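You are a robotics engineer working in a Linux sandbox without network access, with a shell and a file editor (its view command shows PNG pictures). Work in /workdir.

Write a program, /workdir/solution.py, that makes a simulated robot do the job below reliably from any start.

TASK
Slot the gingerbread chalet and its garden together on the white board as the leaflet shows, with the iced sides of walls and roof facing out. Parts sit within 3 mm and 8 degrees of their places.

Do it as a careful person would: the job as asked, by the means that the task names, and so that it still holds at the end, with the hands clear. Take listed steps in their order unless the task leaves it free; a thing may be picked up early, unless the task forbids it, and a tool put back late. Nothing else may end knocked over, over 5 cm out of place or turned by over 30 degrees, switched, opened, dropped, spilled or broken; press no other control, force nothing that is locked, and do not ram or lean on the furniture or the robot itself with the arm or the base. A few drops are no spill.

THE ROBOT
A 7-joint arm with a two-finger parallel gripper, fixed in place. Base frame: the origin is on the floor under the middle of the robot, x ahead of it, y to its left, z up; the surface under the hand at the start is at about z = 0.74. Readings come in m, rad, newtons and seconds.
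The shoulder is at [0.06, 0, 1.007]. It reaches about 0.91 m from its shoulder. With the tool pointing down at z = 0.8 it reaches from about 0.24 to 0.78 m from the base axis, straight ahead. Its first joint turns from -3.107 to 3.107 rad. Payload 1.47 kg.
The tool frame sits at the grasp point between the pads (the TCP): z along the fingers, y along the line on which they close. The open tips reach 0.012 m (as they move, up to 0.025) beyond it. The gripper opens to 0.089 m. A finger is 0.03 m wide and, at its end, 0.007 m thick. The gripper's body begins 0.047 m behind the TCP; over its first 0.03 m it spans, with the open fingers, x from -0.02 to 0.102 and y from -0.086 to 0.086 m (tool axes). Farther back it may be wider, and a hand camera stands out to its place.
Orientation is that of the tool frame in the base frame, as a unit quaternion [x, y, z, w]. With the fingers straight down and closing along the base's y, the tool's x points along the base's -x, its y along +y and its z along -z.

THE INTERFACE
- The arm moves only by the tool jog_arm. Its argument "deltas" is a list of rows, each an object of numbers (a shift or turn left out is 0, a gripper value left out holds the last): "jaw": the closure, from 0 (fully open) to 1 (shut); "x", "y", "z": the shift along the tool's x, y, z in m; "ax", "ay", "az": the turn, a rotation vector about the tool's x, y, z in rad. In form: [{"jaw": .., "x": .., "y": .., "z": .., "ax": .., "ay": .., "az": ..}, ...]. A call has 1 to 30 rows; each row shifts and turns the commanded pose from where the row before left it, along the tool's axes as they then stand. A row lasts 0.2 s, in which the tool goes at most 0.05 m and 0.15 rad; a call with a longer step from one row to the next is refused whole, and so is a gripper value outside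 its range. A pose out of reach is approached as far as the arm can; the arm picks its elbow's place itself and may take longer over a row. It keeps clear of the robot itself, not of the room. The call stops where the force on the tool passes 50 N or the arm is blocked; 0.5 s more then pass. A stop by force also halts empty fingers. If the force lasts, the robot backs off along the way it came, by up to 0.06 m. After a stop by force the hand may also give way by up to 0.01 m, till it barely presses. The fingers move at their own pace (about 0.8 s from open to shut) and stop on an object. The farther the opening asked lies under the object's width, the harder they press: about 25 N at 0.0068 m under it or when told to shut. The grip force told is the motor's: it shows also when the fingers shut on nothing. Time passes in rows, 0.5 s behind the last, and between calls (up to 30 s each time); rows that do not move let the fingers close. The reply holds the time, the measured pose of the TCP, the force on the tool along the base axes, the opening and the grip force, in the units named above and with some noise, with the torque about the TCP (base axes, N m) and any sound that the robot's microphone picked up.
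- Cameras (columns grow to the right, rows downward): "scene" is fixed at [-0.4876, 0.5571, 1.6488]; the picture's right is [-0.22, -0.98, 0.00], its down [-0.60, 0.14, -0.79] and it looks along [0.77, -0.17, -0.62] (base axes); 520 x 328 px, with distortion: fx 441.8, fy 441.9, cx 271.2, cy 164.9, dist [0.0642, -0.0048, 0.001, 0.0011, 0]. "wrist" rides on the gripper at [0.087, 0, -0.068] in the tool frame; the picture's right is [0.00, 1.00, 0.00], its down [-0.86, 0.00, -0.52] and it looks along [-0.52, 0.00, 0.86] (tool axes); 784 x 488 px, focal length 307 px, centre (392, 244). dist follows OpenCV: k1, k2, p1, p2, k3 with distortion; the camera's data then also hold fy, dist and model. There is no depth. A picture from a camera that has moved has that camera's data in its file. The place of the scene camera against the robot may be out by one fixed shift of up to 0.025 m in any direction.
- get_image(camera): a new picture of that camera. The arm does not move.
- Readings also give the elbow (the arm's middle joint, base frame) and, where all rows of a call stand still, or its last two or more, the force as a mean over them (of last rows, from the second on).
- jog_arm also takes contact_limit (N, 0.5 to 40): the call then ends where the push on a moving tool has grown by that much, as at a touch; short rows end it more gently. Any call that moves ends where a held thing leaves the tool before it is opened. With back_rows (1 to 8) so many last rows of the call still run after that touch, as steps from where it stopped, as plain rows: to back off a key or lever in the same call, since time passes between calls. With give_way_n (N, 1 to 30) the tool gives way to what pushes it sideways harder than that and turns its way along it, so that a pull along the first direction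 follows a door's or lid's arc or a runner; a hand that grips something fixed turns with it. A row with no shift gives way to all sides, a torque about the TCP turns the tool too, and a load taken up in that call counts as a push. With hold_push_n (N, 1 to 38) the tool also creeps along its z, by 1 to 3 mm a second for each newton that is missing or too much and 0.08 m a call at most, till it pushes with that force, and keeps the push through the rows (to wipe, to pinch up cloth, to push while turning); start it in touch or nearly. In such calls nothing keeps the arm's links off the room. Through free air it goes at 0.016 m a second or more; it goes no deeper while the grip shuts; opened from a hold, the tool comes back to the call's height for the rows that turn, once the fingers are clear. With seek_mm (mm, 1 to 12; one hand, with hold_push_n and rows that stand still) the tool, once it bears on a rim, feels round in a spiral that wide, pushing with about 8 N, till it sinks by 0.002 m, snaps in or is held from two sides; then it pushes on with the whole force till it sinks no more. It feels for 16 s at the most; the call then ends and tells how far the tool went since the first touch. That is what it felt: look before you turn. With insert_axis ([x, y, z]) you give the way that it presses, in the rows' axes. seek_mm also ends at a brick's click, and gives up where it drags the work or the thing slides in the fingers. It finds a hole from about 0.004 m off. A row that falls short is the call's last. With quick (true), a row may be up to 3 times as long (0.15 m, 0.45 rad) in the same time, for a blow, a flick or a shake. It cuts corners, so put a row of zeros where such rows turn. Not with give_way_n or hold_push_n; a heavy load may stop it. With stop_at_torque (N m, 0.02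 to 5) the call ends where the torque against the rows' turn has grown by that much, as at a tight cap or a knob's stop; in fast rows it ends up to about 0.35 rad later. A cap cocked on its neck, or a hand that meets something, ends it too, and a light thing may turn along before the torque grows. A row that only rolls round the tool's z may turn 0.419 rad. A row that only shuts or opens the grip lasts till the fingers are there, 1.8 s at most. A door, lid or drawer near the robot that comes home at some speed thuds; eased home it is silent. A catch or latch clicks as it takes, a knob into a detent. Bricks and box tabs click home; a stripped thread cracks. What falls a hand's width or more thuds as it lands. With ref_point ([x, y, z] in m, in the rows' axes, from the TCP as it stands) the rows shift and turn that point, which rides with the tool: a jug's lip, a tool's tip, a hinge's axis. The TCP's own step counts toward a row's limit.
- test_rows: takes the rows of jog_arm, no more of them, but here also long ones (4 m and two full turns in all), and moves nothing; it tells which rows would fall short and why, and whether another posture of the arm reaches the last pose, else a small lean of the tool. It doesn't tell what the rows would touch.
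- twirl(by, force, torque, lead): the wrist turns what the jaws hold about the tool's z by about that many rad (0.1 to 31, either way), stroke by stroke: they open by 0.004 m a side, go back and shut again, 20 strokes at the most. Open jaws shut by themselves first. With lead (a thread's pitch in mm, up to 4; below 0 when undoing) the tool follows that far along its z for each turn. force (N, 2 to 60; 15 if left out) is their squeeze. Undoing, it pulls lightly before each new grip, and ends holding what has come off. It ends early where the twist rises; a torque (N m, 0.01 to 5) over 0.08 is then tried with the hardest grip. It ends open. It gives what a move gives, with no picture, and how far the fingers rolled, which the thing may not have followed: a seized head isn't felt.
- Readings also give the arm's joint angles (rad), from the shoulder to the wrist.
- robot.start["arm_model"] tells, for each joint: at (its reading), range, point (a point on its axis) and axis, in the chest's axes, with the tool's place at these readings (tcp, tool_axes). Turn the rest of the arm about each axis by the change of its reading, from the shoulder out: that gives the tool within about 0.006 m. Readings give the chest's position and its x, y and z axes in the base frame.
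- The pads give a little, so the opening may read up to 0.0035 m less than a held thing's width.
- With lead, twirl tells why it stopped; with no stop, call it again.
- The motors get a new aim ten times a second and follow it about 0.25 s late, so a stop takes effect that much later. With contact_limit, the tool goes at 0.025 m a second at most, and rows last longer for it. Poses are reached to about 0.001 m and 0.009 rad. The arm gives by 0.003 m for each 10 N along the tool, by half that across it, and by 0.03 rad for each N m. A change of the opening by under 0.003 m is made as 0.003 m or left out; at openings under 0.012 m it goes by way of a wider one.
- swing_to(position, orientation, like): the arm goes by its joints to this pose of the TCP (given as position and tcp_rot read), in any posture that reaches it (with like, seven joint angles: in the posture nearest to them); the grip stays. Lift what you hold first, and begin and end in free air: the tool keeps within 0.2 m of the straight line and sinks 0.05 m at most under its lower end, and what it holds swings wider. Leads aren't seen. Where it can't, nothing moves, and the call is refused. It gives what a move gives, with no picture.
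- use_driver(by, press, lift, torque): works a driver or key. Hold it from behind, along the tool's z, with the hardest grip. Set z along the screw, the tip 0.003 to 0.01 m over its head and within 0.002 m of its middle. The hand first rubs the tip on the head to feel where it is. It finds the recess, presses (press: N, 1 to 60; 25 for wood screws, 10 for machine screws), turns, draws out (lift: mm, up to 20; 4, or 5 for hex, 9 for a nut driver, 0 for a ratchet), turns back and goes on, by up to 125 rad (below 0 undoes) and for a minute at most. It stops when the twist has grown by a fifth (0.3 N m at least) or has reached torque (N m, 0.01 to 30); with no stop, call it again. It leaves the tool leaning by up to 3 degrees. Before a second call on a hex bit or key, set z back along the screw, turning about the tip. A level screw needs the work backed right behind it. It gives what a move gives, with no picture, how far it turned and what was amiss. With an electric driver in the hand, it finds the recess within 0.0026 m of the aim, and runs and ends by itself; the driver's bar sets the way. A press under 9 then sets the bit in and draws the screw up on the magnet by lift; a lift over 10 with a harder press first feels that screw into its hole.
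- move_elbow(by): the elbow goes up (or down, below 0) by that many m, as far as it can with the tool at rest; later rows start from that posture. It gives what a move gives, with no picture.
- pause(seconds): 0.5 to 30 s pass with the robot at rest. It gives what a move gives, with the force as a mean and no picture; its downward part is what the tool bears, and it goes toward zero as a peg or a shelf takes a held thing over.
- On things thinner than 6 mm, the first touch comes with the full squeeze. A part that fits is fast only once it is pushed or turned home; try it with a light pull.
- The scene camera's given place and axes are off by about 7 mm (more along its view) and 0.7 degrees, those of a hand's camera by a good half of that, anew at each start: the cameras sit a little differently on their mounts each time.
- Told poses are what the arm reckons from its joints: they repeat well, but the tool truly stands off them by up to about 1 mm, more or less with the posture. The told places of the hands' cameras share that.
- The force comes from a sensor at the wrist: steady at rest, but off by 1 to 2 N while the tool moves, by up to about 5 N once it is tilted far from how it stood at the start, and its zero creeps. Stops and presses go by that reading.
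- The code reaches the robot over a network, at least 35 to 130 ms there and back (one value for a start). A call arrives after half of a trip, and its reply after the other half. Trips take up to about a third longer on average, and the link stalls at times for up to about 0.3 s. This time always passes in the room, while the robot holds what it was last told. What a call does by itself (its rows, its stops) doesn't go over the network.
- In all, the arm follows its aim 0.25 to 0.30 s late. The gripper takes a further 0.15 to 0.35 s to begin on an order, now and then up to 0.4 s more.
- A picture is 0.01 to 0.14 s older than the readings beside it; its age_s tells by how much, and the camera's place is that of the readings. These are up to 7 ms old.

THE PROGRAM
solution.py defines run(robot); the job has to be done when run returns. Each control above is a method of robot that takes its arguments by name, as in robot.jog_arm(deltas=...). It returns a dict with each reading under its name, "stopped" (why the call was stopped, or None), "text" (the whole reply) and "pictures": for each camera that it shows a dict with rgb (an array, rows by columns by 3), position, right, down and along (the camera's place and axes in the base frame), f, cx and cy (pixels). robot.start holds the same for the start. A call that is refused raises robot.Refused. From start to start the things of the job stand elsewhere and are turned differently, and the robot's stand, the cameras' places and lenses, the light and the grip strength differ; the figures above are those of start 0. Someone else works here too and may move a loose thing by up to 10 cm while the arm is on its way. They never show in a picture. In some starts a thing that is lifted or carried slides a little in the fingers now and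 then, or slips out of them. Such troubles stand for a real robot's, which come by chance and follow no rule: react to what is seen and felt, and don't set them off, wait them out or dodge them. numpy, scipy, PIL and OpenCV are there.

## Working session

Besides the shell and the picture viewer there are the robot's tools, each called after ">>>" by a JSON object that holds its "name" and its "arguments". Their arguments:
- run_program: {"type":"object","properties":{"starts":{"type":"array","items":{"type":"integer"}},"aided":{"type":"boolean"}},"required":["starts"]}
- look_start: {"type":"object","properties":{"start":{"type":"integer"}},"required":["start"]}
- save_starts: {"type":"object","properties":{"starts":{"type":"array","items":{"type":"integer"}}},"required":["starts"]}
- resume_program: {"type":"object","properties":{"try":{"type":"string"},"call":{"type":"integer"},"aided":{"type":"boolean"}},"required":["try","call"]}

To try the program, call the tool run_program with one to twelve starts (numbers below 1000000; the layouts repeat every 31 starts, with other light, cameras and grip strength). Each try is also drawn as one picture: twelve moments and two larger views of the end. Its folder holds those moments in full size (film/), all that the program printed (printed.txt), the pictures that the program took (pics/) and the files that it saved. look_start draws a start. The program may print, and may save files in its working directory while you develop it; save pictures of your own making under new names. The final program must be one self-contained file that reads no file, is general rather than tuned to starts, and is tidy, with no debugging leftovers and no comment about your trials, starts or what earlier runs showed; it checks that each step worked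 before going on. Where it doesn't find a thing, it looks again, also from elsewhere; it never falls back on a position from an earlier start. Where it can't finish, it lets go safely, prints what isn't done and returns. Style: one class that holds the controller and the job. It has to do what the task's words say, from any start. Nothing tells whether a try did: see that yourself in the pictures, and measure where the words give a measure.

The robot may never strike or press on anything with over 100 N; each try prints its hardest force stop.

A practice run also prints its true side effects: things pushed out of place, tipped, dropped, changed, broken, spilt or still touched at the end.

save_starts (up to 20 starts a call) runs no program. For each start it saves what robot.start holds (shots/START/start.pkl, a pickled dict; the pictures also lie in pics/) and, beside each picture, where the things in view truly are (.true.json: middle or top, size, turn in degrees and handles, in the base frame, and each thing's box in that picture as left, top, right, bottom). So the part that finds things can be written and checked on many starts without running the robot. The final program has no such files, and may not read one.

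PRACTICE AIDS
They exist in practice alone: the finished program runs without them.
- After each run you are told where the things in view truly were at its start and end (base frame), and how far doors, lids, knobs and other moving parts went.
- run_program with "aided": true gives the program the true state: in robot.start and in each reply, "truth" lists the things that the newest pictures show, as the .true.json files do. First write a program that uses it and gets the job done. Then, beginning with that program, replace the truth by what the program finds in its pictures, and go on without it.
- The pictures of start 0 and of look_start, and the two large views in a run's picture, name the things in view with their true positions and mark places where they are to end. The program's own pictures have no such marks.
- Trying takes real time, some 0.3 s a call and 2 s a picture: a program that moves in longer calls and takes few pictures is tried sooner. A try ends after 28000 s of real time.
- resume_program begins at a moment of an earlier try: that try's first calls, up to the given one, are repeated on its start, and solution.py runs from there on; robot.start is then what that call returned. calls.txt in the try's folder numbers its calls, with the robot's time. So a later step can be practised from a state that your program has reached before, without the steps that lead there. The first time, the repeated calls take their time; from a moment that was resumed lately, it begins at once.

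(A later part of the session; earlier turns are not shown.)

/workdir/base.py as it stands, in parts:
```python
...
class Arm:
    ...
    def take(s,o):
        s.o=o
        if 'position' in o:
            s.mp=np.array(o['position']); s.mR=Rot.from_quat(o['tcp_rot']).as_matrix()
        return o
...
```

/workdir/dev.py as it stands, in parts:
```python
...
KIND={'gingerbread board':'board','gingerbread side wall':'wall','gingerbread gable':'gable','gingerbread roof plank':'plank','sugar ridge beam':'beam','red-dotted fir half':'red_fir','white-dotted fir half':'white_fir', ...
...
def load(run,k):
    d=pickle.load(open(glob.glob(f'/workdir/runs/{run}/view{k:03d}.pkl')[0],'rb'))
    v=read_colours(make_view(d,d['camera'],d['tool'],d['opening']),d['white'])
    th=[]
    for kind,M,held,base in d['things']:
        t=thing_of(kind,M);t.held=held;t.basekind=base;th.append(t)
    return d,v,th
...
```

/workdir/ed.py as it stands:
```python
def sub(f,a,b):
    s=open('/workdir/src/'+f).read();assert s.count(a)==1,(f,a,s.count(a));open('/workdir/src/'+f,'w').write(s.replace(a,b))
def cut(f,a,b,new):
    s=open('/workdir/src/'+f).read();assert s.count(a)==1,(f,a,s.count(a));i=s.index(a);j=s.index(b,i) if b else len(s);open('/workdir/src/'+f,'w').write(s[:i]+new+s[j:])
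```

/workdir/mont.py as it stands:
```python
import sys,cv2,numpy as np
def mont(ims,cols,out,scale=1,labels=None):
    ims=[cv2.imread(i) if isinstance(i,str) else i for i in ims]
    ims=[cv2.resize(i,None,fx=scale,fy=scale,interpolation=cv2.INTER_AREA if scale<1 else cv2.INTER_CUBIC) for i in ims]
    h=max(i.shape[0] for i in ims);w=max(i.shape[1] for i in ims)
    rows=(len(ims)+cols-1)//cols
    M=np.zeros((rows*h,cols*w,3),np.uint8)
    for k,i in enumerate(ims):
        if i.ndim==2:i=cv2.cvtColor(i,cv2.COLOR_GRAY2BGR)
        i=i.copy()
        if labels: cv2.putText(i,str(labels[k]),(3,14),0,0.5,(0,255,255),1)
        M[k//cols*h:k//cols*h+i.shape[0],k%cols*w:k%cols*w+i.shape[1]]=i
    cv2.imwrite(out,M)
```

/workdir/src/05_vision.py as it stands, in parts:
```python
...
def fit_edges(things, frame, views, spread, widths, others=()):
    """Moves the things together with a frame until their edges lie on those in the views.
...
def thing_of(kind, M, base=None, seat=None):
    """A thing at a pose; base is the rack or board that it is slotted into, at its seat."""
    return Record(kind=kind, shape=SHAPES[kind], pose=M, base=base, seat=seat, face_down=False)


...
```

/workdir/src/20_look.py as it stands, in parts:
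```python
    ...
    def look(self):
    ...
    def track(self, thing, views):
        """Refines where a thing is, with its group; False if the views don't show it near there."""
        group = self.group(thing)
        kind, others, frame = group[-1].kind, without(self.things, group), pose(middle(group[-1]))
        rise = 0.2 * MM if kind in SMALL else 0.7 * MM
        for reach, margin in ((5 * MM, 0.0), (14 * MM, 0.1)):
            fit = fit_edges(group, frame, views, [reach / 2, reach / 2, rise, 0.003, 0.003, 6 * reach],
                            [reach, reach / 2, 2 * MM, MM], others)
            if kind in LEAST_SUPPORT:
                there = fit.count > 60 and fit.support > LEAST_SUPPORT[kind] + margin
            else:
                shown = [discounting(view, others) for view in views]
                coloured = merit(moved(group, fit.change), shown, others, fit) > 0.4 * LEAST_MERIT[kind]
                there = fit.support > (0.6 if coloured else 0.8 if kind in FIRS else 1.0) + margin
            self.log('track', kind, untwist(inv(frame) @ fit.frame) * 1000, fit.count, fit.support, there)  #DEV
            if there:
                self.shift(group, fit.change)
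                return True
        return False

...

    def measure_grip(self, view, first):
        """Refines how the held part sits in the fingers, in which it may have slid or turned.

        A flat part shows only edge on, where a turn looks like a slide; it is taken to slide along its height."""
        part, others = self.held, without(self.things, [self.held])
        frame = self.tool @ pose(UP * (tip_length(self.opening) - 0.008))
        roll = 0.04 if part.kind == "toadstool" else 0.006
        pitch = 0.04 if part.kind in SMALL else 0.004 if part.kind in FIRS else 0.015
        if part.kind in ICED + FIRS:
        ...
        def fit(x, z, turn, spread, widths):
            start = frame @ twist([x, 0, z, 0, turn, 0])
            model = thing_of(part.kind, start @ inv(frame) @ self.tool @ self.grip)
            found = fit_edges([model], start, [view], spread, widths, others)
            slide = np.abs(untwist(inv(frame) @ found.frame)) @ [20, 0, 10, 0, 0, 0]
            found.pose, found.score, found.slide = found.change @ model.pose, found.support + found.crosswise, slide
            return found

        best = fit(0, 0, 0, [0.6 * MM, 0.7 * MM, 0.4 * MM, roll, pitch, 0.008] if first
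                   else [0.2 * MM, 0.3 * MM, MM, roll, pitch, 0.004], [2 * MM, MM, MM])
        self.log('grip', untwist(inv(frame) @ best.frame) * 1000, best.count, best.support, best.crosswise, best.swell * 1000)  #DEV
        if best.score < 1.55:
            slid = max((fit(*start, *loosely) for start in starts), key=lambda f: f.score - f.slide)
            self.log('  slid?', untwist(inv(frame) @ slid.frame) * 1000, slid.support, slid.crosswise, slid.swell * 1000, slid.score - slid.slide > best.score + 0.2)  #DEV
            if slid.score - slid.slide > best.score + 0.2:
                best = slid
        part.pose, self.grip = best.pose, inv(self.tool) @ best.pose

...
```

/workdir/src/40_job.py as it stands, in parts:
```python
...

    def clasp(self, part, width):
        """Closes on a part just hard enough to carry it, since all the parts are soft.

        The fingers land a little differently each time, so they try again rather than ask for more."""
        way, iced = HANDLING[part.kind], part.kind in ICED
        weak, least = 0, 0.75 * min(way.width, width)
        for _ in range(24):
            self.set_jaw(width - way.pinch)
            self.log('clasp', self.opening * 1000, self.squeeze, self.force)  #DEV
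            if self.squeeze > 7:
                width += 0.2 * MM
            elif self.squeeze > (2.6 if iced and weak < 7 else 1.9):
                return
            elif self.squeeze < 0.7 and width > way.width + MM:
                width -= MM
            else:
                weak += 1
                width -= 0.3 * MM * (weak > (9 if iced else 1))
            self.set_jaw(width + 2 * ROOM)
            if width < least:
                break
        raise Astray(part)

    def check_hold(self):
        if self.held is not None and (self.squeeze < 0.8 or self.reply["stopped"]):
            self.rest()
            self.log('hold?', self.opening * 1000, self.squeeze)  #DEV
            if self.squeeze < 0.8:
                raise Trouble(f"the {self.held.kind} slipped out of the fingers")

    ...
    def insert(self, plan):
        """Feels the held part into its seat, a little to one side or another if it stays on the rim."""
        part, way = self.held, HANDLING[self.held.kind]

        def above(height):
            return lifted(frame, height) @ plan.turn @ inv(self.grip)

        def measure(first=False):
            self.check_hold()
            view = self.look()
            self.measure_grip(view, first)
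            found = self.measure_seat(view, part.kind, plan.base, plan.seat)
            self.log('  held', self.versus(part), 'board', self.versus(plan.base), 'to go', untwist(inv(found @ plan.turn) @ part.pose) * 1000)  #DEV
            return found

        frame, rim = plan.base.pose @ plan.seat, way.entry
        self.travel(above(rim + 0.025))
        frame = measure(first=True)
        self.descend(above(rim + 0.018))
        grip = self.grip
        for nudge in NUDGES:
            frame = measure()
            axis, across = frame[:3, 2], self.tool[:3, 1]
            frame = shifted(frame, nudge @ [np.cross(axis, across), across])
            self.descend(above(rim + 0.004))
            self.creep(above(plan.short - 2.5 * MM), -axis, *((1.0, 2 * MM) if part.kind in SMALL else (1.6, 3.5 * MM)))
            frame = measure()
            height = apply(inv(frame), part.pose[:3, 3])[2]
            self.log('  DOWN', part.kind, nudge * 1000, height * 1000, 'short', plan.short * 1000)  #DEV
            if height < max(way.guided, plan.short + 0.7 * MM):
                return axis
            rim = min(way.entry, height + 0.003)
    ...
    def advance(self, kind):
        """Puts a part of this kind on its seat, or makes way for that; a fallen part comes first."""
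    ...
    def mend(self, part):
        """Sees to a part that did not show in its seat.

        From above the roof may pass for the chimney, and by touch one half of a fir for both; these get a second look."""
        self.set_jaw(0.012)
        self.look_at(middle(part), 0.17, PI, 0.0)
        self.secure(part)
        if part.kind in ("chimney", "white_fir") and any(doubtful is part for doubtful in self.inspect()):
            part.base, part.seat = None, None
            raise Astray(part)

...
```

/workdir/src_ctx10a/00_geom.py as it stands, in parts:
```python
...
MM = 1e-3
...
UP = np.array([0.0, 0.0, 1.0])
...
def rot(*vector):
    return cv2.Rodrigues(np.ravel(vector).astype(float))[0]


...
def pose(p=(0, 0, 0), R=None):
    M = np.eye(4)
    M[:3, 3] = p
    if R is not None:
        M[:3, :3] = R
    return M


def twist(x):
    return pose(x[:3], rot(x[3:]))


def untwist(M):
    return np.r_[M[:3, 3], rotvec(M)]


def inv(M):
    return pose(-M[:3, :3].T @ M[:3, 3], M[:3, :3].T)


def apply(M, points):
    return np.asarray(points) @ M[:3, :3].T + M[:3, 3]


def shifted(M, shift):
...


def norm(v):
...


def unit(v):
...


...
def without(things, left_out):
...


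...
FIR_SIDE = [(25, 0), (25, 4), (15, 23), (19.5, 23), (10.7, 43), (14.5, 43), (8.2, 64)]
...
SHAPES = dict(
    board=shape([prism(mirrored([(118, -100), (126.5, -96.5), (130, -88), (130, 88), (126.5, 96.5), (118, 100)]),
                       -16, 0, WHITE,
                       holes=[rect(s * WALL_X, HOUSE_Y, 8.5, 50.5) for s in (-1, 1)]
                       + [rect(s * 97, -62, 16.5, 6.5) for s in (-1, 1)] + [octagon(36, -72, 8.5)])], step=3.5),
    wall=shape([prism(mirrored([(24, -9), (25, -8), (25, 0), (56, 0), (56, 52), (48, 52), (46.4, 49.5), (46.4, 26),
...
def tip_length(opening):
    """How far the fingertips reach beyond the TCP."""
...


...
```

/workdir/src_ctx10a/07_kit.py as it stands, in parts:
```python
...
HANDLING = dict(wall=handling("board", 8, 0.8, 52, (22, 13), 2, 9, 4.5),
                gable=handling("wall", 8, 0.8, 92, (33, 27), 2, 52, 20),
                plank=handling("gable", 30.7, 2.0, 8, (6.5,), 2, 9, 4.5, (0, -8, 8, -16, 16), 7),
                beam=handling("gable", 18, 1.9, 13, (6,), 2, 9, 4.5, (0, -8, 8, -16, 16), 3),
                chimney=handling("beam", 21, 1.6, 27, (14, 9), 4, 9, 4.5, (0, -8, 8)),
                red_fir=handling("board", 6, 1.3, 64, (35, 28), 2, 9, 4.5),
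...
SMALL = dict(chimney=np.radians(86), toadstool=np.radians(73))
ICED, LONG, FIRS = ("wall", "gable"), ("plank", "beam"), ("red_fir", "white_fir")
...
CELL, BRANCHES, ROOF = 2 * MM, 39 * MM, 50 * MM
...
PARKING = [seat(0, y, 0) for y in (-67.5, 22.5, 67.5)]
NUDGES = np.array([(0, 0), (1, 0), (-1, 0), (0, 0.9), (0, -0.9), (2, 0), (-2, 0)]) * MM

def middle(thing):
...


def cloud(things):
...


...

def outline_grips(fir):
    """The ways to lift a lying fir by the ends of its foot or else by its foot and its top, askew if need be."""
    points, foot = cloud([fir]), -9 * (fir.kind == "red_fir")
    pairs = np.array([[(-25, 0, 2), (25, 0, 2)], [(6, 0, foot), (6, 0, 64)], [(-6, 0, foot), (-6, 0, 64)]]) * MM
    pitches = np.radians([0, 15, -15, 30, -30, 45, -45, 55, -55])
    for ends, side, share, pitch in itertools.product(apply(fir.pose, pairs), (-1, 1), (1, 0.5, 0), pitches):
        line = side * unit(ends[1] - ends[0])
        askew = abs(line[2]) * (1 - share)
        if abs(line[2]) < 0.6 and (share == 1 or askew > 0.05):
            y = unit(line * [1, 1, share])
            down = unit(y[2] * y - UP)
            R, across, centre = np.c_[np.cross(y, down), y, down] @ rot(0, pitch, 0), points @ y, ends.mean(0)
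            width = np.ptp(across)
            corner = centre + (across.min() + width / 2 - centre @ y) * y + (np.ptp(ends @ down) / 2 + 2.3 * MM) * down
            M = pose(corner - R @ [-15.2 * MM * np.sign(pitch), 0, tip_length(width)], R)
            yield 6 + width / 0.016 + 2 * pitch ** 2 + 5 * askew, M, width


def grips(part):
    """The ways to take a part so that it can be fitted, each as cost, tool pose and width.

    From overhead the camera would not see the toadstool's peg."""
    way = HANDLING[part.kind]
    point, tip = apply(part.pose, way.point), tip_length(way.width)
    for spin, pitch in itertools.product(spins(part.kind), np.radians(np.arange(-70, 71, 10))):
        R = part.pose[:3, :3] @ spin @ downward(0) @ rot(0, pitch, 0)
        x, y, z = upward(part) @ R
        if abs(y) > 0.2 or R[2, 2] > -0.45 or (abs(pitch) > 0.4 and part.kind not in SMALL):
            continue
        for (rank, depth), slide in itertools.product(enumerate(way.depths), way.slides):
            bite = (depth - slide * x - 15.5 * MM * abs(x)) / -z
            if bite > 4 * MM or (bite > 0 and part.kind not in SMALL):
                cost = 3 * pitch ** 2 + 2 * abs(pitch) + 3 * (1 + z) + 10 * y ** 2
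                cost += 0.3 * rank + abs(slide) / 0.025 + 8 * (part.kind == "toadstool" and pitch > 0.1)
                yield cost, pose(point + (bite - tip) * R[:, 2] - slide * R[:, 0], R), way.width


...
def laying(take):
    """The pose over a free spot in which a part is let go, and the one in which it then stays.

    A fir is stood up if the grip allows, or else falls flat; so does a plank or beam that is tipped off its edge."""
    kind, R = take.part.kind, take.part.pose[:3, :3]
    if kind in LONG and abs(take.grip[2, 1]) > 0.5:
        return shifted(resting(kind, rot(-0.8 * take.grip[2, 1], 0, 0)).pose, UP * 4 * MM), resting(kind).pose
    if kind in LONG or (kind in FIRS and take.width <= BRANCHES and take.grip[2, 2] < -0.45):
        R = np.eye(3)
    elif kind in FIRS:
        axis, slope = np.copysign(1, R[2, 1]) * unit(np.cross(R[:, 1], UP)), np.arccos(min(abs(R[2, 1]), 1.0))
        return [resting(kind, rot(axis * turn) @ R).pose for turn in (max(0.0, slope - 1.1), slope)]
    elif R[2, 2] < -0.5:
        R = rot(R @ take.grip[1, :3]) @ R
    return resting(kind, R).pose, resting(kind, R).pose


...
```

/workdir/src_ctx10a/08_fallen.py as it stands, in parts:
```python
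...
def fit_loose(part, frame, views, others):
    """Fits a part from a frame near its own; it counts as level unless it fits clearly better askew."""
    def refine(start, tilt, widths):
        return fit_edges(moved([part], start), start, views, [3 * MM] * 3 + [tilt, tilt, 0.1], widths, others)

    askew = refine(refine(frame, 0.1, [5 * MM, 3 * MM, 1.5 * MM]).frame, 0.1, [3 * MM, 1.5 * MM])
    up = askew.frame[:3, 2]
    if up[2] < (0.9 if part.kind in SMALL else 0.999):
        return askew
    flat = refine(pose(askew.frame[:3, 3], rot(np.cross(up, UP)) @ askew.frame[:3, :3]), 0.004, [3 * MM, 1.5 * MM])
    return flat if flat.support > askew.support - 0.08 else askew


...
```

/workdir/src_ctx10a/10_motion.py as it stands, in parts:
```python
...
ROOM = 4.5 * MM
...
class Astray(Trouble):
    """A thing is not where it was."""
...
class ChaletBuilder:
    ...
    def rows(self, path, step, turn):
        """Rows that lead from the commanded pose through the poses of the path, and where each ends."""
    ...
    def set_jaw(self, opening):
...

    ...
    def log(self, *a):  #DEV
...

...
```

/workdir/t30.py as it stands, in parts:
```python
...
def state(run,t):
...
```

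```bash
cd /workdir; cat > t54.py <<'E'
# in-hand sequences of the non-flat parts, with variants of measure_grip
from dev import *
import sys,os
if not os.path.exists('seqs2.pkl'):
    SEQ={}
    for f in sorted(glob.glob('runs/0[23][0-9]_start*/log.txt')):
        run=f.split('/')[1]
        if int(run[:3])<26: continue
        last=None
        for l in open(f):
            w=l.split()
            if len(w)>2 and w[1]=='view': k=int(w[2])
            if len(w)>2 and w[1]=='grip':
                try: d=pickle.load(open(f'runs/{run}/view{k:03d}.pkl','rb'))
                except OSError: continue
                held=[t for t in d['things'] if t[2]]
                if not held: continue
                kind,M=held[0][:2]
                T_=[t for t in d['truth'] or [] if KIND.get(t['name'])==kind]
                if not T_: continue
                t=min(T_,key=lambda t:norm(apply(M,SHAPES[kind].middle)-t['centre']))
                if last!=(kind,k-1): SEQ.setdefault(kind,[]).append([])
                SEQ[kind][-1].append(dict(run=run,view=k,centre=np.array(t['centre']),tilt=t['tilt'],prior=inv(d['tool'])@M));last=(kind,k)
    pickle.dump(SEQ,open('seqs2.pkl','wb'))
SEQ=pickle.load(open('seqs2.pkl','rb'))
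def make(gravity,p0,p1,xs=.6,turns=(0,),gain=.2,roll=None,x0=.6,zs=range(-8,13,4),loose=.05,late=(0,-.1,.1)):
    def measure_grip(self, view, i):
        part, others = self.held, without(self.things, [self.held])
        frame = self.tool @ pose(UP * (tip_length(self.opening) - 0.008))
        if gravity: frame=frame@pose(R=rot(0,np.arctan2(-self.tool[2,0],-self.tool[2,2]),0))
        def fit(x, z, turn, spread, widths):
            start = frame @ twist([x, 0, z, 0, turn, 0])
            model = thing_of(part.kind, start @ inv(frame) @ self.tool @ self.grip)
            found = fit_edges([model], start, [view], spread, widths, others)
            slide = np.abs(untwist(inv(frame) @ found.frame)) @ [20, 0, 10, 0, 0, 0]
            found.pose, found.score, found.slide = found.change @ model.pose, found.support + found.crosswise, slide
            return found
        r=roll or (.04 if part.kind=='toadstool' else .006);pitch=p0 if i<2 else p1
        best = fit(0, 0, 0, [x0 * MM, 0.7 * MM, .4 * MM, r, pitch, 0.008] if i==0
                   else [0.2 * MM, 0.3 * MM, MM, r, pitch, 0.004], [2 * MM, MM, MM])
        if best.score < 1.55:
            if gravity: c=(fit(0,z*MM,t,[xs*MM,.7*MM,3*MM,r,pitch if i<2 else loose,.008],[2*MM,MM,MM]) for z in zs for t in (turns if i<2 else late))
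            else: c=(fit(*start, [3 * MM, 0.7 * MM, 3 * MM, r, 0.05, 0.008], [4 * MM, 2 * MM, MM, MM])
                        for start in itertools.product((0, -0.005, 0.005), (0, -0.005, 0.005, 0.01), (0, -0.1, 0.1)))
            slid=max(c,key=lambda f: f.score - f.slide)
            if slid.score - slid.slide > best.score + gain: best = slid
        part.pose, self.grip = best.pose, inv(self.tool) @ best.pose
    return measure_grip
def evaluate(kind,variants,verbose=()):
    E={k:[] for k in variants}
    for s in SEQ[kind]:
        V=[load(e['run'],e['view']) for e in s[:5]]
        for name,f in variants.items():
            me=Record(grip=s[0]['prior'].copy());rows=[]
            for i,(e,(d,v,th)) in enumerate(zip(s,V)):
                me.things=th;me.held=[t for t in th if t.held][0];me.tool=d['tool'];me.opening=d['opening'];me.held.pose=me.tool@me.grip
                f(me,v,i)
                err=(middle(me.held)-e['centre'])@me.tool[:3,:3]*1000
                rows.append((*err,np.degrees(np.arccos(me.held.pose[2,2]))-e['tilt'],e['tilt'],i))
            E[name]+=rows;rows=np.array(rows)
            if name in verbose and (np.abs(rows[:,0]).max()>2.5 or np.abs(rows[:,2]).max()>3.5 or np.abs(rows[:,3]).max()>3): print('   ',name,s[0]['run'],s[0]['view'],' | '.join('%.1f %.1f d%d/t%d'%tuple(r[[0,2,3,4]]) for r in rows))
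    for name,r in E.items():
        r=np.array(r)
        for lab,k in (('pre',r[:,5]==1),('post',r[:,5]>1)):
            print(kind,name,lab,k.sum(),'rms',np.sqrt((r[k,:4]**2).mean(0)).round(2),'p90',np.percentile(np.abs(r[k,:4]),90,axis=0).round(1),'max',np.abs(r[k,:4]).max(0).round(1),flush=True)
if __name__=='__main__':
    k=sys.argv[1];p=.04 if k in SMALL else .015
    evaluate(k,dict(old=make(0,p,p),g=make(1,p,p,turns=(0,-.1,.1)),g15=make(1,.015,p),g8=make(1,.008,p,xs=1.0)),verbose=('old','g8'))
E
python3 -c "exec(open('t54.py').read().split('def make')[0]);print({k:len(v) for k,v in SEQ.items()})"; (OMP_NUM_THREADS=1 timeout 560 python3 t54.py chimney > o1.txt 2>&1 &  OMP_NUM_THREADS=1 timeout 560 python3 t54.py toadstool > o2.txt 2>&1; wait); cut -c1-200 o1.txt o2.txt
```

```text
{'wall': 98, 'gable': 98, 'plank': 174, 'beam': 40, 'chimney': 56, 'red_fir': 107, 'white_fir': 87, 'toadstool': 54}
    old 026_start3 79 -0.6 0.2 d1/t1 | -0.4 -0.0 d-2/t4 | -0.5 0.5 d-3/t4 | -0.3 0.2 d-3/t4 | -0.4 -0.2 d-3/t4
    g8 026_start3 79 -0.5 -0.1 d0/t1 | -0.4 0.0 d-1/t4 | -0.7 0.8 d-3/t4 | -0.6 0.5 d-3/t4 | -1.0 0.4 d-3/t4
    old 028_start4 79 -0.9 0.0 d0/t1 | -1.4 0.7 d0/t2 | -1.3 0.1 d-1/t5 | -1.8 0.7 d-2/t5 | -1.4 -0.2 d-6/t8
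    g8 028_start4 79 -0.7 0.1 d0/t1 | -0.7 0.3 d0/t2 | -0.9 0.5 d-4/t5 | -2.2 1.2 d-2/t5 | -2.5 0.9 d-7/t8
    old 029_start23 125 0.1 -0.4 d0/t1 | 0.3 -0.8 d0/t1 | 7.3 -8.8 d11/t0 | 0.3 0.1 d1/t0 | 0.2 0.3 d2/t0
    old 030_start149 89 -0.2 -1.1 d1/t1 | -1.1 -1.1 d-3/t4 | -0.8 -1.5 d-2/t3
    g8 038_start149 83 0.4 -1.9 d0/t1 | -0.1 -1.8 d0/t1 | -0.4 -1.5 d5/t0
    old 038_start211 92 0.0 0.2 d3/t1 | -0.1 0.9 d-3/t4 | -7.2 7.9 d-3/t6
    g8 038_start211 92 -0.1 0.4 d0/t1 | -0.4 1.4 d1/t4 | -1.9 2.2 d4/t6
    old 038_start211 120 -3.6 3.7 d4/t1 | -4.2 4.4 d-5/t6 | -4.9 5.0 d-1/t6
    g8 038_start211 120 1.8 -0.9 d0/t1 | 1.2 -0.3 d0/t6 | 2.8 -4.2 d7/t6
    old 038_start211 129 -0.4 0.3 d1/t0 | -0.8 1.1 d3/t1 | -1.2 0.8 d0/t2
chimney old pre 56 rms [0.93 0.6  1.02 1.53] p90 [1.4 1.  1.4 2.9] max [4.2 1.5 4.4 5.5]
chimney old post 70 rms [1.58 0.62 1.76 2.15] p90 [1.4 1.  1.8 2.8] max [ 7.3  1.7  8.8 11.3]
chimney g pre 56 rms [0.76 0.62 0.87 1.35] p90 [1.4 1.  1.4 2.6] max [1.9 1.6 2.8 4.4]
chimney g post 70 rms [0.84 0.62 0.91 1.77] p90 [1.3 0.9 1.3 2.7] max [2.4 1.7 3.  7.2]
chimney g15 pre 56 rms [0.71 0.6  0.84 1.09] p90 [1.2 1.  1.5 1.8] max [1.6 1.5 2.6 2.8]
chimney g15 post 70 rms [0.89 0.62 1.04 2.08] p90 [1.2 0.9 1.7 3.3] max [2.9 1.8 4.4 7.8]
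chimney g8 pre 56 rms [0.7  0.63 0.85 0.91] p90 [1.2 1.1 1.5 1.5] max [1.6 1.5 2.6 2.2]
chimney g8 post 70 rms [0.89 0.66 1.06 2.09] p90 [1.3 1.  1.8 3.3] max [2.8 2.2 4.2 7.4]
    g8 029_start0 258 0.4 -0.7 d0/t1 | 0.7 -0.6 d0/t1 | -0.7 -1.2 d4/t0
    old 031_start170 129 -1.0 -0.3 d0/t1 | -0.4 -0.7 d0/t2 | -3.2 0.4 d3/t4
    g8 031_start170 129 -0.8 -0.1 d0/t1 | -0.5 -0.6 d0/t2 | 0.2 -0.5 d-3/t4
    old 031_start171 126 -0.1 -0.2 d0/t0 | -0.9 0.6 d0/t1 | -3.6 1.6 d2/t0
    old 038_start201 139 0.2 -0.6 d0/t1 | 0.2 -1.2 d0/t1 | -2.5 0.0 d1/t0
toadstool old pre 54 rms [0.71 0.54 1.1  0.67] p90 [1.1 0.7 2.2 0.9] max [2.1 2.7 2.5 1.7]
toadstool old post 62 rms [0.92 0.74 1.17 0.96] p90 [1.2 0.8 1.9 1.4] max [3.6 2.7 3.1 3.1]
toadstool g pre 54 rms [0.7  0.54 1.1  0.68] p90 [1.1 0.7 2.  0.9] max [2.1 2.7 2.5 1.8]
toadstool g post 62 rms [0.63 0.75 1.1  0.87] p90 [1.1 0.8 1.8 1.3] max [1.9 2.7 3.  2.6]
toadstool g15 pre 54 rms [0.69 0.54 1.11 0.6 ] p90 [1.1 0.7 2.1 0.9] max [2.  2.8 2.5 1.2]
toadstool g15 post 62 rms [0.62 0.75 1.13 0.92] p90 [1.1 0.8 1.8 1.3] max [1.9 2.7 3.  4. ]
toadstool g8 pre 54 rms [0.7  0.54 1.09 0.54] p90 [1.1 0.7 2.  0.7] max [2.1 2.7 2.5 1.8]
toadstool g8 post 62 rms [0.63 0.75 1.11 1.06] p90 [1.1 0.8 1.8 1.2] max [1.9 2.7 3.  5. ]
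```

```bash
cd /workdir; cat > t55.py <<'E'
from t54 import *
k=sys.argv[1]
evaluate(k,dict(old=make(0,.015,.015),g12=make(1,.012,.012),g12z=make(1,.012,.012,zs=range(-8,21,4))),verbose=('old','g12z'))
E
(OMP_NUM_THREADS=1 timeout 570 python3 t55.py plank > o1.txt 2>&1 &  OMP_NUM_THREADS=1 timeout 560 python3 t55.py beam > o2.txt 2>&1; wait); cut -c1-200 o1.txt o2.txt
```

```text
    old 030_start133 85 1.3 -5.1 d-8/t37 | 1.1 -2.8 d-8/t37 | 0.4 -2.3 d-7/t36
    g12z 030_start133 85 1.3 -5.2 d-8/t37 | 1.0 -2.9 d-8/t37 | 0.4 -2.1 d-7/t36
    old 038_start206 82 -0.2 -1.8 d3/t25 | 0.1 -0.5 d3/t25 | 0.4 -0.7 d1/t27
    g12z 038_start206 82 -0.1 -1.8 d3/t25 | 0.1 -0.5 d3/t25 | 0.4 -0.7 d1/t27
plank old pre 173 rms [0.65 0.54 0.73 0.79] p90 [1.  0.9 1.1 0.5] max [1.9 1.7 2.8 8.8]
plank old post 180 rms [0.75 0.56 0.68 0.74] p90 [1.2 0.9 1.1 0.7] max [1.9 1.4 2.6 7.1]
plank g12 pre 173 rms [0.64 0.54 0.74 0.79] p90 [1.  0.9 1.1 0.5] max [1.9 1.7 2.9 8.8]
plank g12 post 180 rms [0.74 0.56 0.68 0.74] p90 [1.2 0.9 1.1 0.7] max [1.9 1.4 2.5 7.1]
plank g12z pre 173 rms [0.64 0.54 0.74 0.79] p90 [1.  0.9 1.1 0.5] max [1.9 1.7 2.9 8.8]
plank g12z post 180 rms [0.74 0.56 0.68 0.74] p90 [1.2 0.9 1.1 0.7] max [1.9 1.4 2.5 7.1]
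    old 030_start132 86 -1.1 -0.6 d-3/t4 | -0.3 -0.9 d-2/t3 | -0.7 -0.3 d0/t1
    g12z 030_start132 86 -1.1 -0.6 d-3/t4 | -0.4 -0.9 d-2/t3 | -0.8 -0.2 d0/t1
beam old pre 40 rms [0.61 0.52 0.75 0.65] p90 [0.9 0.7 1.4 0.7] max [1.5 1.2 1.7 2.8]
beam old post 42 rms [0.58 0.49 0.72 0.39] p90 [0.9 0.8 1.1 0.7] max [1.5 1.3 1.9 0.8]
beam g12 pre 40 rms [0.61 0.52 0.75 0.64] p90 [0.9 0.7 1.4 0.7] max [1.5 1.2 1.7 2.7]
beam g12 post 42 rms [0.57 0.49 0.72 0.38] p90 [0.8 0.8 1.1 0.6] max [1.4 1.3 1.9 0.8]
beam g12z pre 40 rms [0.61 0.52 0.75 0.64] p90 [0.9 0.7 1.4 0.7] max [1.5 1.2 1.7 2.7]
beam g12z post 42 rms [0.57 0.49 0.72 0.38] p90 [0.8 0.8 1.1 0.6] max [1.4 1.3 1.9 0.8]
```

```bash
cd /workdir; cp -r src src_ctx10b; cat > p1.py <<'E'
exec(open('ed.py').read())
L,J,K,F,V='src/20_look.py','src/40_job.py','src/07_kit.py','src/08_fallen.py','src/05_vision.py'
cut(L,'    def measure_grip(self, view, first):','        def fit(x, z, turn','''    def measure_grip(self, view, first, touched):
        """Refines how the held part sits in the fingers: it may have slid down, or turned where it touched something.

        A flat part shows only edge on, where a turn looks like a slide; no turn is looked for then."""
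        part, others = self.held, without(self.things, [self.held])
        hanging = rot(0, np.arctan2(-self.tool[2, 0], -self.tool[2, 2]), 0)
        frame = self.tool @ pose(UP * (tip_length(self.opening) - 0.008), hanging)
        roll = 0.04 if part.kind == "toadstool" else 0.006
        pitch = 0.04 if part.kind in SMALL and touched else 0.004 if part.kind in FIRS else 0.015
        turns = (0, -0.1, 0.1) if touched and part.kind not in ICED + FIRS else (0,)

''')
cut(L,'        def fit(x, z, turn','            model = thing_of','''        def fit(z, turn, spread):
            start = frame @ twist([0, 0, z, 0, turn, 0])
''')
sub(L,'found = fit_edges([model], start, [view], spread, widths, others)','found = fit_edges([model], start, [view], spread, [2 * MM, MM, MM], others)')
sub(L,'''        best = fit(0, 0, 0, [0.6 * MM, 0.7 * MM, 0.4 * MM, roll, pitch, 0.008] if first
                   else [0.2 * MM, 0.3 * MM, MM, roll, pitch, 0.004], [2 * MM, MM, MM])''','''        best = fit(0, 0, [0.6 * MM, 0.7 * MM, 0.4 * MM, roll, pitch, 0.008] if first
                   else [0.2 * MM, 0.3 * MM, MM, roll, pitch, 0.004])''')
sub(L,'''            slid = max((fit(*start, *loosely) for start in starts), key=lambda f: f.score - f.slide)''','''            loosely = [0.6 * MM, 0.7 * MM, 3 * MM, roll, 0.05 if len(turns) > 1 else pitch, 0.008]
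            slid = max((fit(z * MM, turn, loosely) for z in range(-8, 21, 4) for turn in turns),
                       key=lambda f: f.score - f.slide)''')
# insert
sub(J,'''        def measure(first=False):
            self.check_hold()
            view = self.look()
            self.measure_grip(view, first)''','''        def measure(first=False, touched=False):
            self.check_hold()
            view = self.look()
            self.measure_grip(view, first, touched)''')
sub(J,'''        for nudge in NUDGES:
            frame = measure()
            axis, across = frame[:3, 2], self.tool[:3, 1]
            frame = shifted(frame, nudge @ [np.cross(axis, across), across])''','''        for nudge in NUDGES:
            frame = measure(touched=nudge.any())
            axis, across = frame[:3, 2], self.tool[:3, 1]
            frame = shifted(frame, nudge[:2] @ [np.cross(axis, across), across]) @ pose(R=rot(0, 0, nudge[2]))''')
sub(J,'''            frame = measure()
            height = apply(inv(frame), part.pose[:3, 3])[2]
''','''            reckoned, frame = part.pose, measure(touched=True)
            height = max((inv(frame) @ M)[2, 3] for M in (reckoned, part.pose))
''')
sub(J,'"""Feels the held part into its seat, a little to one side or another if it stays on the rim."""','"""Feels the held part into its seat, shifted or turned a little each time that it stays on the rim."""')
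sub(K,'NUDGES = np.array([(0, 0), (1, 0), (-1, 0), (0, 0.9), (0, -0.9), (2, 0), (-2, 0)]) * MM',
'''NUDGES = np.array([(0, 0, 0), (1, 0, 0), (-1, 0, 0), (0, 0.9, 0), (0, -0.9, 0), (0, 0, 1), (0, 0, -1), (2, 0, 0),
                   (-2, 0, 0)]) * [MM, MM, 0.011]''')
sub(J,'''        From above the roof may pass for the chimney, and by touch one half of a fir for both; these get a second look."""''','''        The roof may pass for the chimney from above, and half a fir for both by touch; these get a second look."""''')
E
python3 p1.py; cat ed.py; sed -n '/def measure_grip/,/part.pose, self.grip/p' src/20_look.py
```

```text
def sub(f,a,b):
    s=open('/workdir/src/'+f).read();assert s.count(a)==1,(f,a,s.count(a));open('/workdir/src/'+f,'w').write(s.replace(a,b))
def cut(f,a,b,new):
    s=open('/workdir/src/'+f).read();assert s.count(a)==1,(f,a,s.count(a));i=s.index(a);j=s.index(b,i) if b else len(s);open('/workdir/src/'+f,'w').write(s[:i]+new+s[j:])
    def measure_grip(self, view, first):
        """Refines how the held part sits in the fingers, in which it may have slid or turned.

        A flat part shows only edge on, where a turn looks like a slide; it is taken to slide along its height."""
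        part, others = self.held, without(self.things, [self.held])
        frame = self.tool @ pose(UP * (tip_length(self.opening) - 0.008))
        roll = 0.04 if part.kind == "toadstool" else 0.006
        pitch = 0.04 if part.kind in SMALL else 0.004 if part.kind in FIRS else 0.015
        if part.kind in ICED + FIRS:
            frame = frame @ pose(R=rot(0, np.arctan2(-self.tool[2, 0], -self.tool[2, 2]), 0))
            starts = [(0, z * MM, 0) for z in range(-8, 21, 4)]
            loosely = [0.6 * MM, 0.7 * MM, 3 * MM, roll, pitch, 0.008], [2 * MM, MM, MM]
        else:
            starts = itertools.product((0, -0.005, 0.005), (0, -0.005, 0.005, 0.01), (0, -0.1, 0.1))
            loosely = [3 * MM, 0.7 * MM, 3 * MM, roll, 0.05, 0.008], [4 * MM, 2 * MM, MM, MM]

        def fit(x, z, turn, spread, widths):
            start = frame @ twist([x, 0, z, 0, turn, 0])
            model = thing_of(part.kind, start @ inv(frame) @ self.tool @ self.grip)
            found = fit_edges([model], start, [view], spread, widths, others)
            slide = np.abs(untwist(inv(frame) @ found.frame)) @ [20, 0, 10, 0, 0, 0]
            found.pose, found.score, found.slide = found.change @ model.pose, found.support + found.crosswise, slide
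            return found

        best = fit(0, 0, 0, [0.6 * MM, 0.7 * MM, 0.4 * MM, roll, pitch, 0.008] if first
                   else [0.2 * MM, 0.3 * MM, MM, roll, pitch, 0.004], [2 * MM, MM, MM])
        self.log('grip', untwist(inv(frame) @ best.frame) * 1000, best.count, best.support, best.crosswise, best.swell * 1000)  #DEV
        if best.score < 1.55:
            slid = max((fit(*start, *loosely) for start in starts), key=lambda f: f.score - f.slide)
            self.log('  slid?', untwist(inv(frame) @ slid.frame) * 1000, slid.support, slid.crosswise, slid.swell * 1000, slid.score - slid.slide > best.score + 0.2)  #DEV
            if slid.score - slid.slide > best.score + 0.2:
                best = slid
        part.pose, self.grip = best.pose, inv(self.tool) @ best.poseTraceback (most recent call last):
  File "/workdir/p1.py", line 3, in <module>
    cut(L,'    def measure_grip(self, view, first):','        def fit(x, z, turn','''    def measure_grip(self, view, first, touched):
    ~~~^^^^^^^^^^^^^^^^^^^^^^^^^^^^^^^^^^^^^^^^^^^^^^^^^^^^^^^^^^^^^^^^^^^^^^^^^^^^^^^^^^^^^^^^^^^^^^^^^^^^^^^^^^^^^^^^^^^^^^^^^^^^^^^
            """Refines how the held part sits in the fingers: it may have slid down, or turned where it touched something.
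            ^^^^^^^^^^^^^^^^^^^^^^^^^^^^^^^^^^^^^^^^^^^^^^^^^^^^^^^^^^^^^^^^^^^^^^^^^^^^^^^^^^^^^^^^^^^^^^^^^^^^^^^^^^^^^^
    ...<8 lines>...
    
    
    ''')
    ^^^^
  File "<string>", line 4, in cut
FileNotFoundError: [Errno 2] No such file or directory: '/workdir/src/src/20_look.py'
```

```bash
cd /workdir; sed -i "s#'src/#'#g" p1.py; python3 p1.py; cat > p2.py <<'E'
exec(open('ed.py').read())
L,J,K,F,V='20_look.py','40_job.py','07_kit.py','08_fallen.py','05_vision.py'
cut(J,'    def clasp(self, part, width):','    def check_hold','''    def clasp(self, part, width):
        """Closes on a part just hard enough to carry it, since all the parts are soft.

        The fingers land a little differently each time, so they try again rather than ask for more.
        Walls and gables, and a fir from edge to edge, give least; they get the most patience."""
        way, edgewise = HANDLING[part.kind], part.kind in FIRS and width > 2 * HANDLING[part.kind].width
        pinch, firm, patience, stride = ((0.7 * MM, 1.5, 3, 0.5 * MM) if edgewise else
                                         (way.pinch, 2.6, 9, MM) if part.kind in ICED else (way.pinch, 1.9, 1, MM))
        weak, least = 0, 0.75 * min(way.width, width)
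        for _ in range(24):
            self.set_jaw(width - pinch)
            self.log('clasp', self.opening * 1000, self.squeeze, self.force)  #DEV
            if self.squeeze > 7:
                width += 0.2 * MM
            elif self.squeeze > (firm if weak < 7 else min(firm, 1.9)):
                return
            elif self.squeeze < 0.35 * min(firm, 1.9) and width > way.width + MM:
                width -= stride
            else:
                weak += 1
                width -= 0.3 * MM * (weak > patience)
            self.set_jaw(width + 2 * ROOM)
            if width < least:
                break
        raise Astray(part)

''')
E
python3 p2.py; grep -n "def track" -A 22 src/20_look.py | head -5; grep -h "track \(toadstool\|chimney\|plank\|beam\|red_fir\|white_fir\) .*False" runs/0[23]*_start*/log.txt | awk '$(NF-1)>0.6{print $3,$(NF-1)}' | sort | uniq -c
```

```text
238:    def track(self, thing, views):
239-        """Refines where a thing is, with its group; False if the views don't show it near there."""
240-        group = self.group(thing)
241-        kind, others, frame = group[-1].kind, without(self.things, group), pose(middle(group[-1]))
242-        rise = 0.2 * MM if kind in SMALL else 0.7 * MM
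      1 beam 0.92
      2 beam 0.96
      2 beam 0.98
      2 chimney 0.97
      2 red_fir 0.88
      4 red_fir 0.92
      2 red_fir 0.93
      2 red_fir 0.94
      2 toadstool 0.85
      6 toadstool 0.86
      4 toadstool 0.88
```

```bash
cd /workdir; grep -H -A7 "track \(chimney\|beam\) .* 0\.9[0-9] False" runs/0[23]*_start*/log.txt | grep "track\|confirm\|TROUBLE" | sed 's/runs.//; s/log.txt.//' | cut -c1-150; for r in $(grep -l "track \(chimney\|beam\) .* 0\.9[0-9] False" runs/0[23]*_start*/log.txt); do grep "confirm \(chimney\|beam\)" $r | cut -c1-130 | head -4; done;  grep -h "track \(toadstool\|chimney\|plank\|beam\|red_fir\|white_fir\) .*False" runs/0[23]*_start*/log.txt | awk '$(NF-1)<=0.6{print $(NF-1)}' | sort -n | tail -5 | tr '\n' ' '
```

```text
031_start166/852.1 track beam [ 0.03 -0.22  0.15  0.85  0.72  1.31] 170 0.92 False
031_start166/852.1 track beam [ 0.03 -0.22  0.15  0.84  0.72  1.3 ] 170 0.92 True
031_start169/732.7 track beam [0.33 0.02 0.12 0.75 0.48 0.  ] 170 0.98 False
031_start169/732.7 track beam [0.33 0.03 0.13 0.77 0.5  0.01] 170 0.98 False
031_start169/732.7 TROUBLE the beam is not where it was
031_start169/754.9   confirm beam 1.3 [ 0.67 -0.12  0.75] [0. 0. 1.] err [-0.6  1.7  1. ] tilt 0 yaw 1.0 None
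031_start169/779.7 track beam [ 0.33 -0.25  0.11 -0.41  0.23  0.59] 170 0.96 False
031_start169/779.7 track beam [ 0.33 -0.25  0.11 -0.42  0.21  0.59] 170 0.96 False
031_start169/779.7 TROUBLE the beam is not where it was
031_start169/802.0   confirm beam 1.29 [ 0.67 -0.12  0.75] [0. 0. 1.] err [-0.6  1.7  1. ] tilt 0 yaw 1.0 None
038_start154/808.1 track chimney [ 0.34  0.1   0.01 -0.31  0.02  0.32] 97 0.97 False
038_start154/808.1 track chimney [ 0.35  0.1   0.01 -0.31  0.02  1.02] 97 0.97 False
038_start154/808.1 TROUBLE the chimney is not where it was
038_start154/827.3   confirm chimney 1.32 [0.58 0.42 0.76] [-0.  0.  1.] err [-0.2 -0.1 -0.1] tilt 0 yaw -134.0 None
77.2   confirm chimney 1.32 [0.57 0.09 0.76] [-0.  0.  1.] err [0.  0.1 0.6] tilt 0 yaw 36.0 None
825.8   confirm beam 1.25 [0.66 0.2  0.75] [-0.  0.  1.] err [0.3 0.6 1.4] tilt 0 yaw 48.0 None
86.0   confirm chimney 1.31 [0.26 0.02 0.76] [-0.  0.  1.] err [-0.8  0.4  0.6] tilt 0 yaw -140.0 None
754.9   confirm beam 1.3 [ 0.67 -0.12  0.75] [0. 0. 1.] err [-0.6  1.7  1. ] tilt 0 yaw 1.0 None
802.0   confirm beam 1.29 [ 0.67 -0.12  0.75] [0. 0. 1.] err [-0.6  1.7  1. ] tilt 0 yaw 1.0 None
87.1   confirm chimney 1.32 [0.58 0.42 0.76] [-0.  0.  1.] err [-0.1 -0.1  0.2] tilt 0 yaw -134.0 None
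827.3   confirm chimney 1.32 [0.58 0.42 0.76] [-0.  0.  1.] err [-0.2 -0.1 -0.1] tilt 0 yaw -134.0 None
0.23 0.3 0.36 0.4 0.42 
```

```bash
cd /workdir; cat > p3.py <<'E'
exec(open('ed.py').read())
L,J,K,F,V='20_look.py','40_job.py','07_kit.py','08_fallen.py','05_vision.py'
sub(L,'there = fit.support > (0.6 if coloured else 0.8 if kind in FIRS else 1.0) + margin','there = fit.support > (0.6 if coloured else 0.73) + margin')
sub(L,'''"""Refines where a thing is, with its group; False if the views don't show it near there."""''','''"""Refines where a thing is, with its group; False if the views don't show it near there.

        In the hand's shadow colours fade, and edges alone have to do."""''')
sub(F,'if up[2] < (0.9 if part.kind in SMALL else 0.999):','if up[2] < (0.9 if part.kind in SMALL else 0.992 if part.kind in FIRS else 0.999):')
cut(K,'def outline_grips(fir):','def grips(part):','''def outline_grips(fir):
    """The ways to lift a lying fir by the tips of a pair of branches or by its foot and its top, askew if need be."""
    points, foot = cloud([fir]), -9 * (fir.kind == "red_fir")
    pairs = [[(-x, 0, z), (x, 0, z)] for x, z in FIR_SIDE[1:6:2]] + [[(x, 0, foot), (x, 0, 64)] for x in (-6, 6)]
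    holds = [(0, s * MM) for s in (0, 5, -5, 10, -10)]
    holds += [(s * np.radians(pitch), s * 15.2 * MM) for pitch in (15, 30, 45, 55) for s in (1, -1)]
    for ends, side, share, (pitch, slide) in itertools.product(apply(fir.pose, np.array(pairs) * MM), (-1, 1),
                                                               (1, 0.5, 0), holds):
        line = side * unit(ends[1] - ends[0])
        askew = abs(line[2]) * (1 - share)
        if abs(line[2]) < 0.6 and (share == 1 or askew > 0.05):
            y = unit(line * [1, 1, share])
            down = unit(y[2] * y - UP)
            R = np.c_[np.cross(y, down), y, down] @ rot(0, pitch, 0)
            tips = ends.mean(0) + (np.ptp(ends @ down) / 2 + 2.3 * MM) * down + slide * R[:, 0]
            along, across, beyond_tips = ((points - tips) @ R).T
            across = across[(abs(along) < 17 * MM) & (beyond_tips < MM)]
            width = np.ptp(across)
            if width < np.ptp(ends @ y) + 6 * MM * askew + MM:
                M = pose(tips + (across.min() + width / 2) * y - tip_length(width) * R[:, 2], R)
                yield 8 + abs(width - 0.045) / 0.01 + 2 * pitch ** 2 + abs(slide) / 0.015 + 5 * askew, M, width


''')
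sub(K,'(kind in FIRS and take.width <= BRANCHES and take.grip[2, 2] < -0.45)','(kind in FIRS and take.width < BRANCHES + MM and take.grip[2, 2] < -0.45)')
E
python3 p3.py; cat > t56.py <<'E'
exec(open('/workdir/t30.py').read().split("if __name__=='__main__':\n    b=state")[0])
def go(b,f):
    try:
        for _ in range(6):
            if f.base is not b.board: b.advance(f.kind)
    except Trouble as e: b.line+='FAIL'
    print(b.line,flush=True)
for run,t in (('035_start2','01241'),('035_start5','00900'),('034_start5','00445'),('034_start10','00149'),('031_start161','00992'),('038_start206','01206'),('038_start206','01442')):
    b=state(run,t);go(b,[t for t in b.things if t.kind in FIRS and t.base is None][0])
E
time python3 t56.py
```

```text
035_start2: FAIL
035_start5: FAIL
034_start5: STOP:re 12.0+0.0/w29/p16 laid110 hand16 FAIL
034_start10: STOP:re 9.7+0.6/w50 laid115 hand0 FAIL
031_start161: STOP:re 10.0+0.2/w50/p17 laid113 hand17 STOP:re 1.1+0.0/w39/p52 laid0 hand38 .
038_start206: STOP:wh 9.0+0.0/w50 laid119 hand3 STOP:wh 1.1+0.0/w39/p52 laid0 hand38 .
038_start206: STOP:wh 9.9+0.0/w64 laid90 hand0 STOP:wh 1.1+0.0/w39/p52 laid0 hand38 .
real	0m12.221s
user	0m12.519s
sys	0m0.048s
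```

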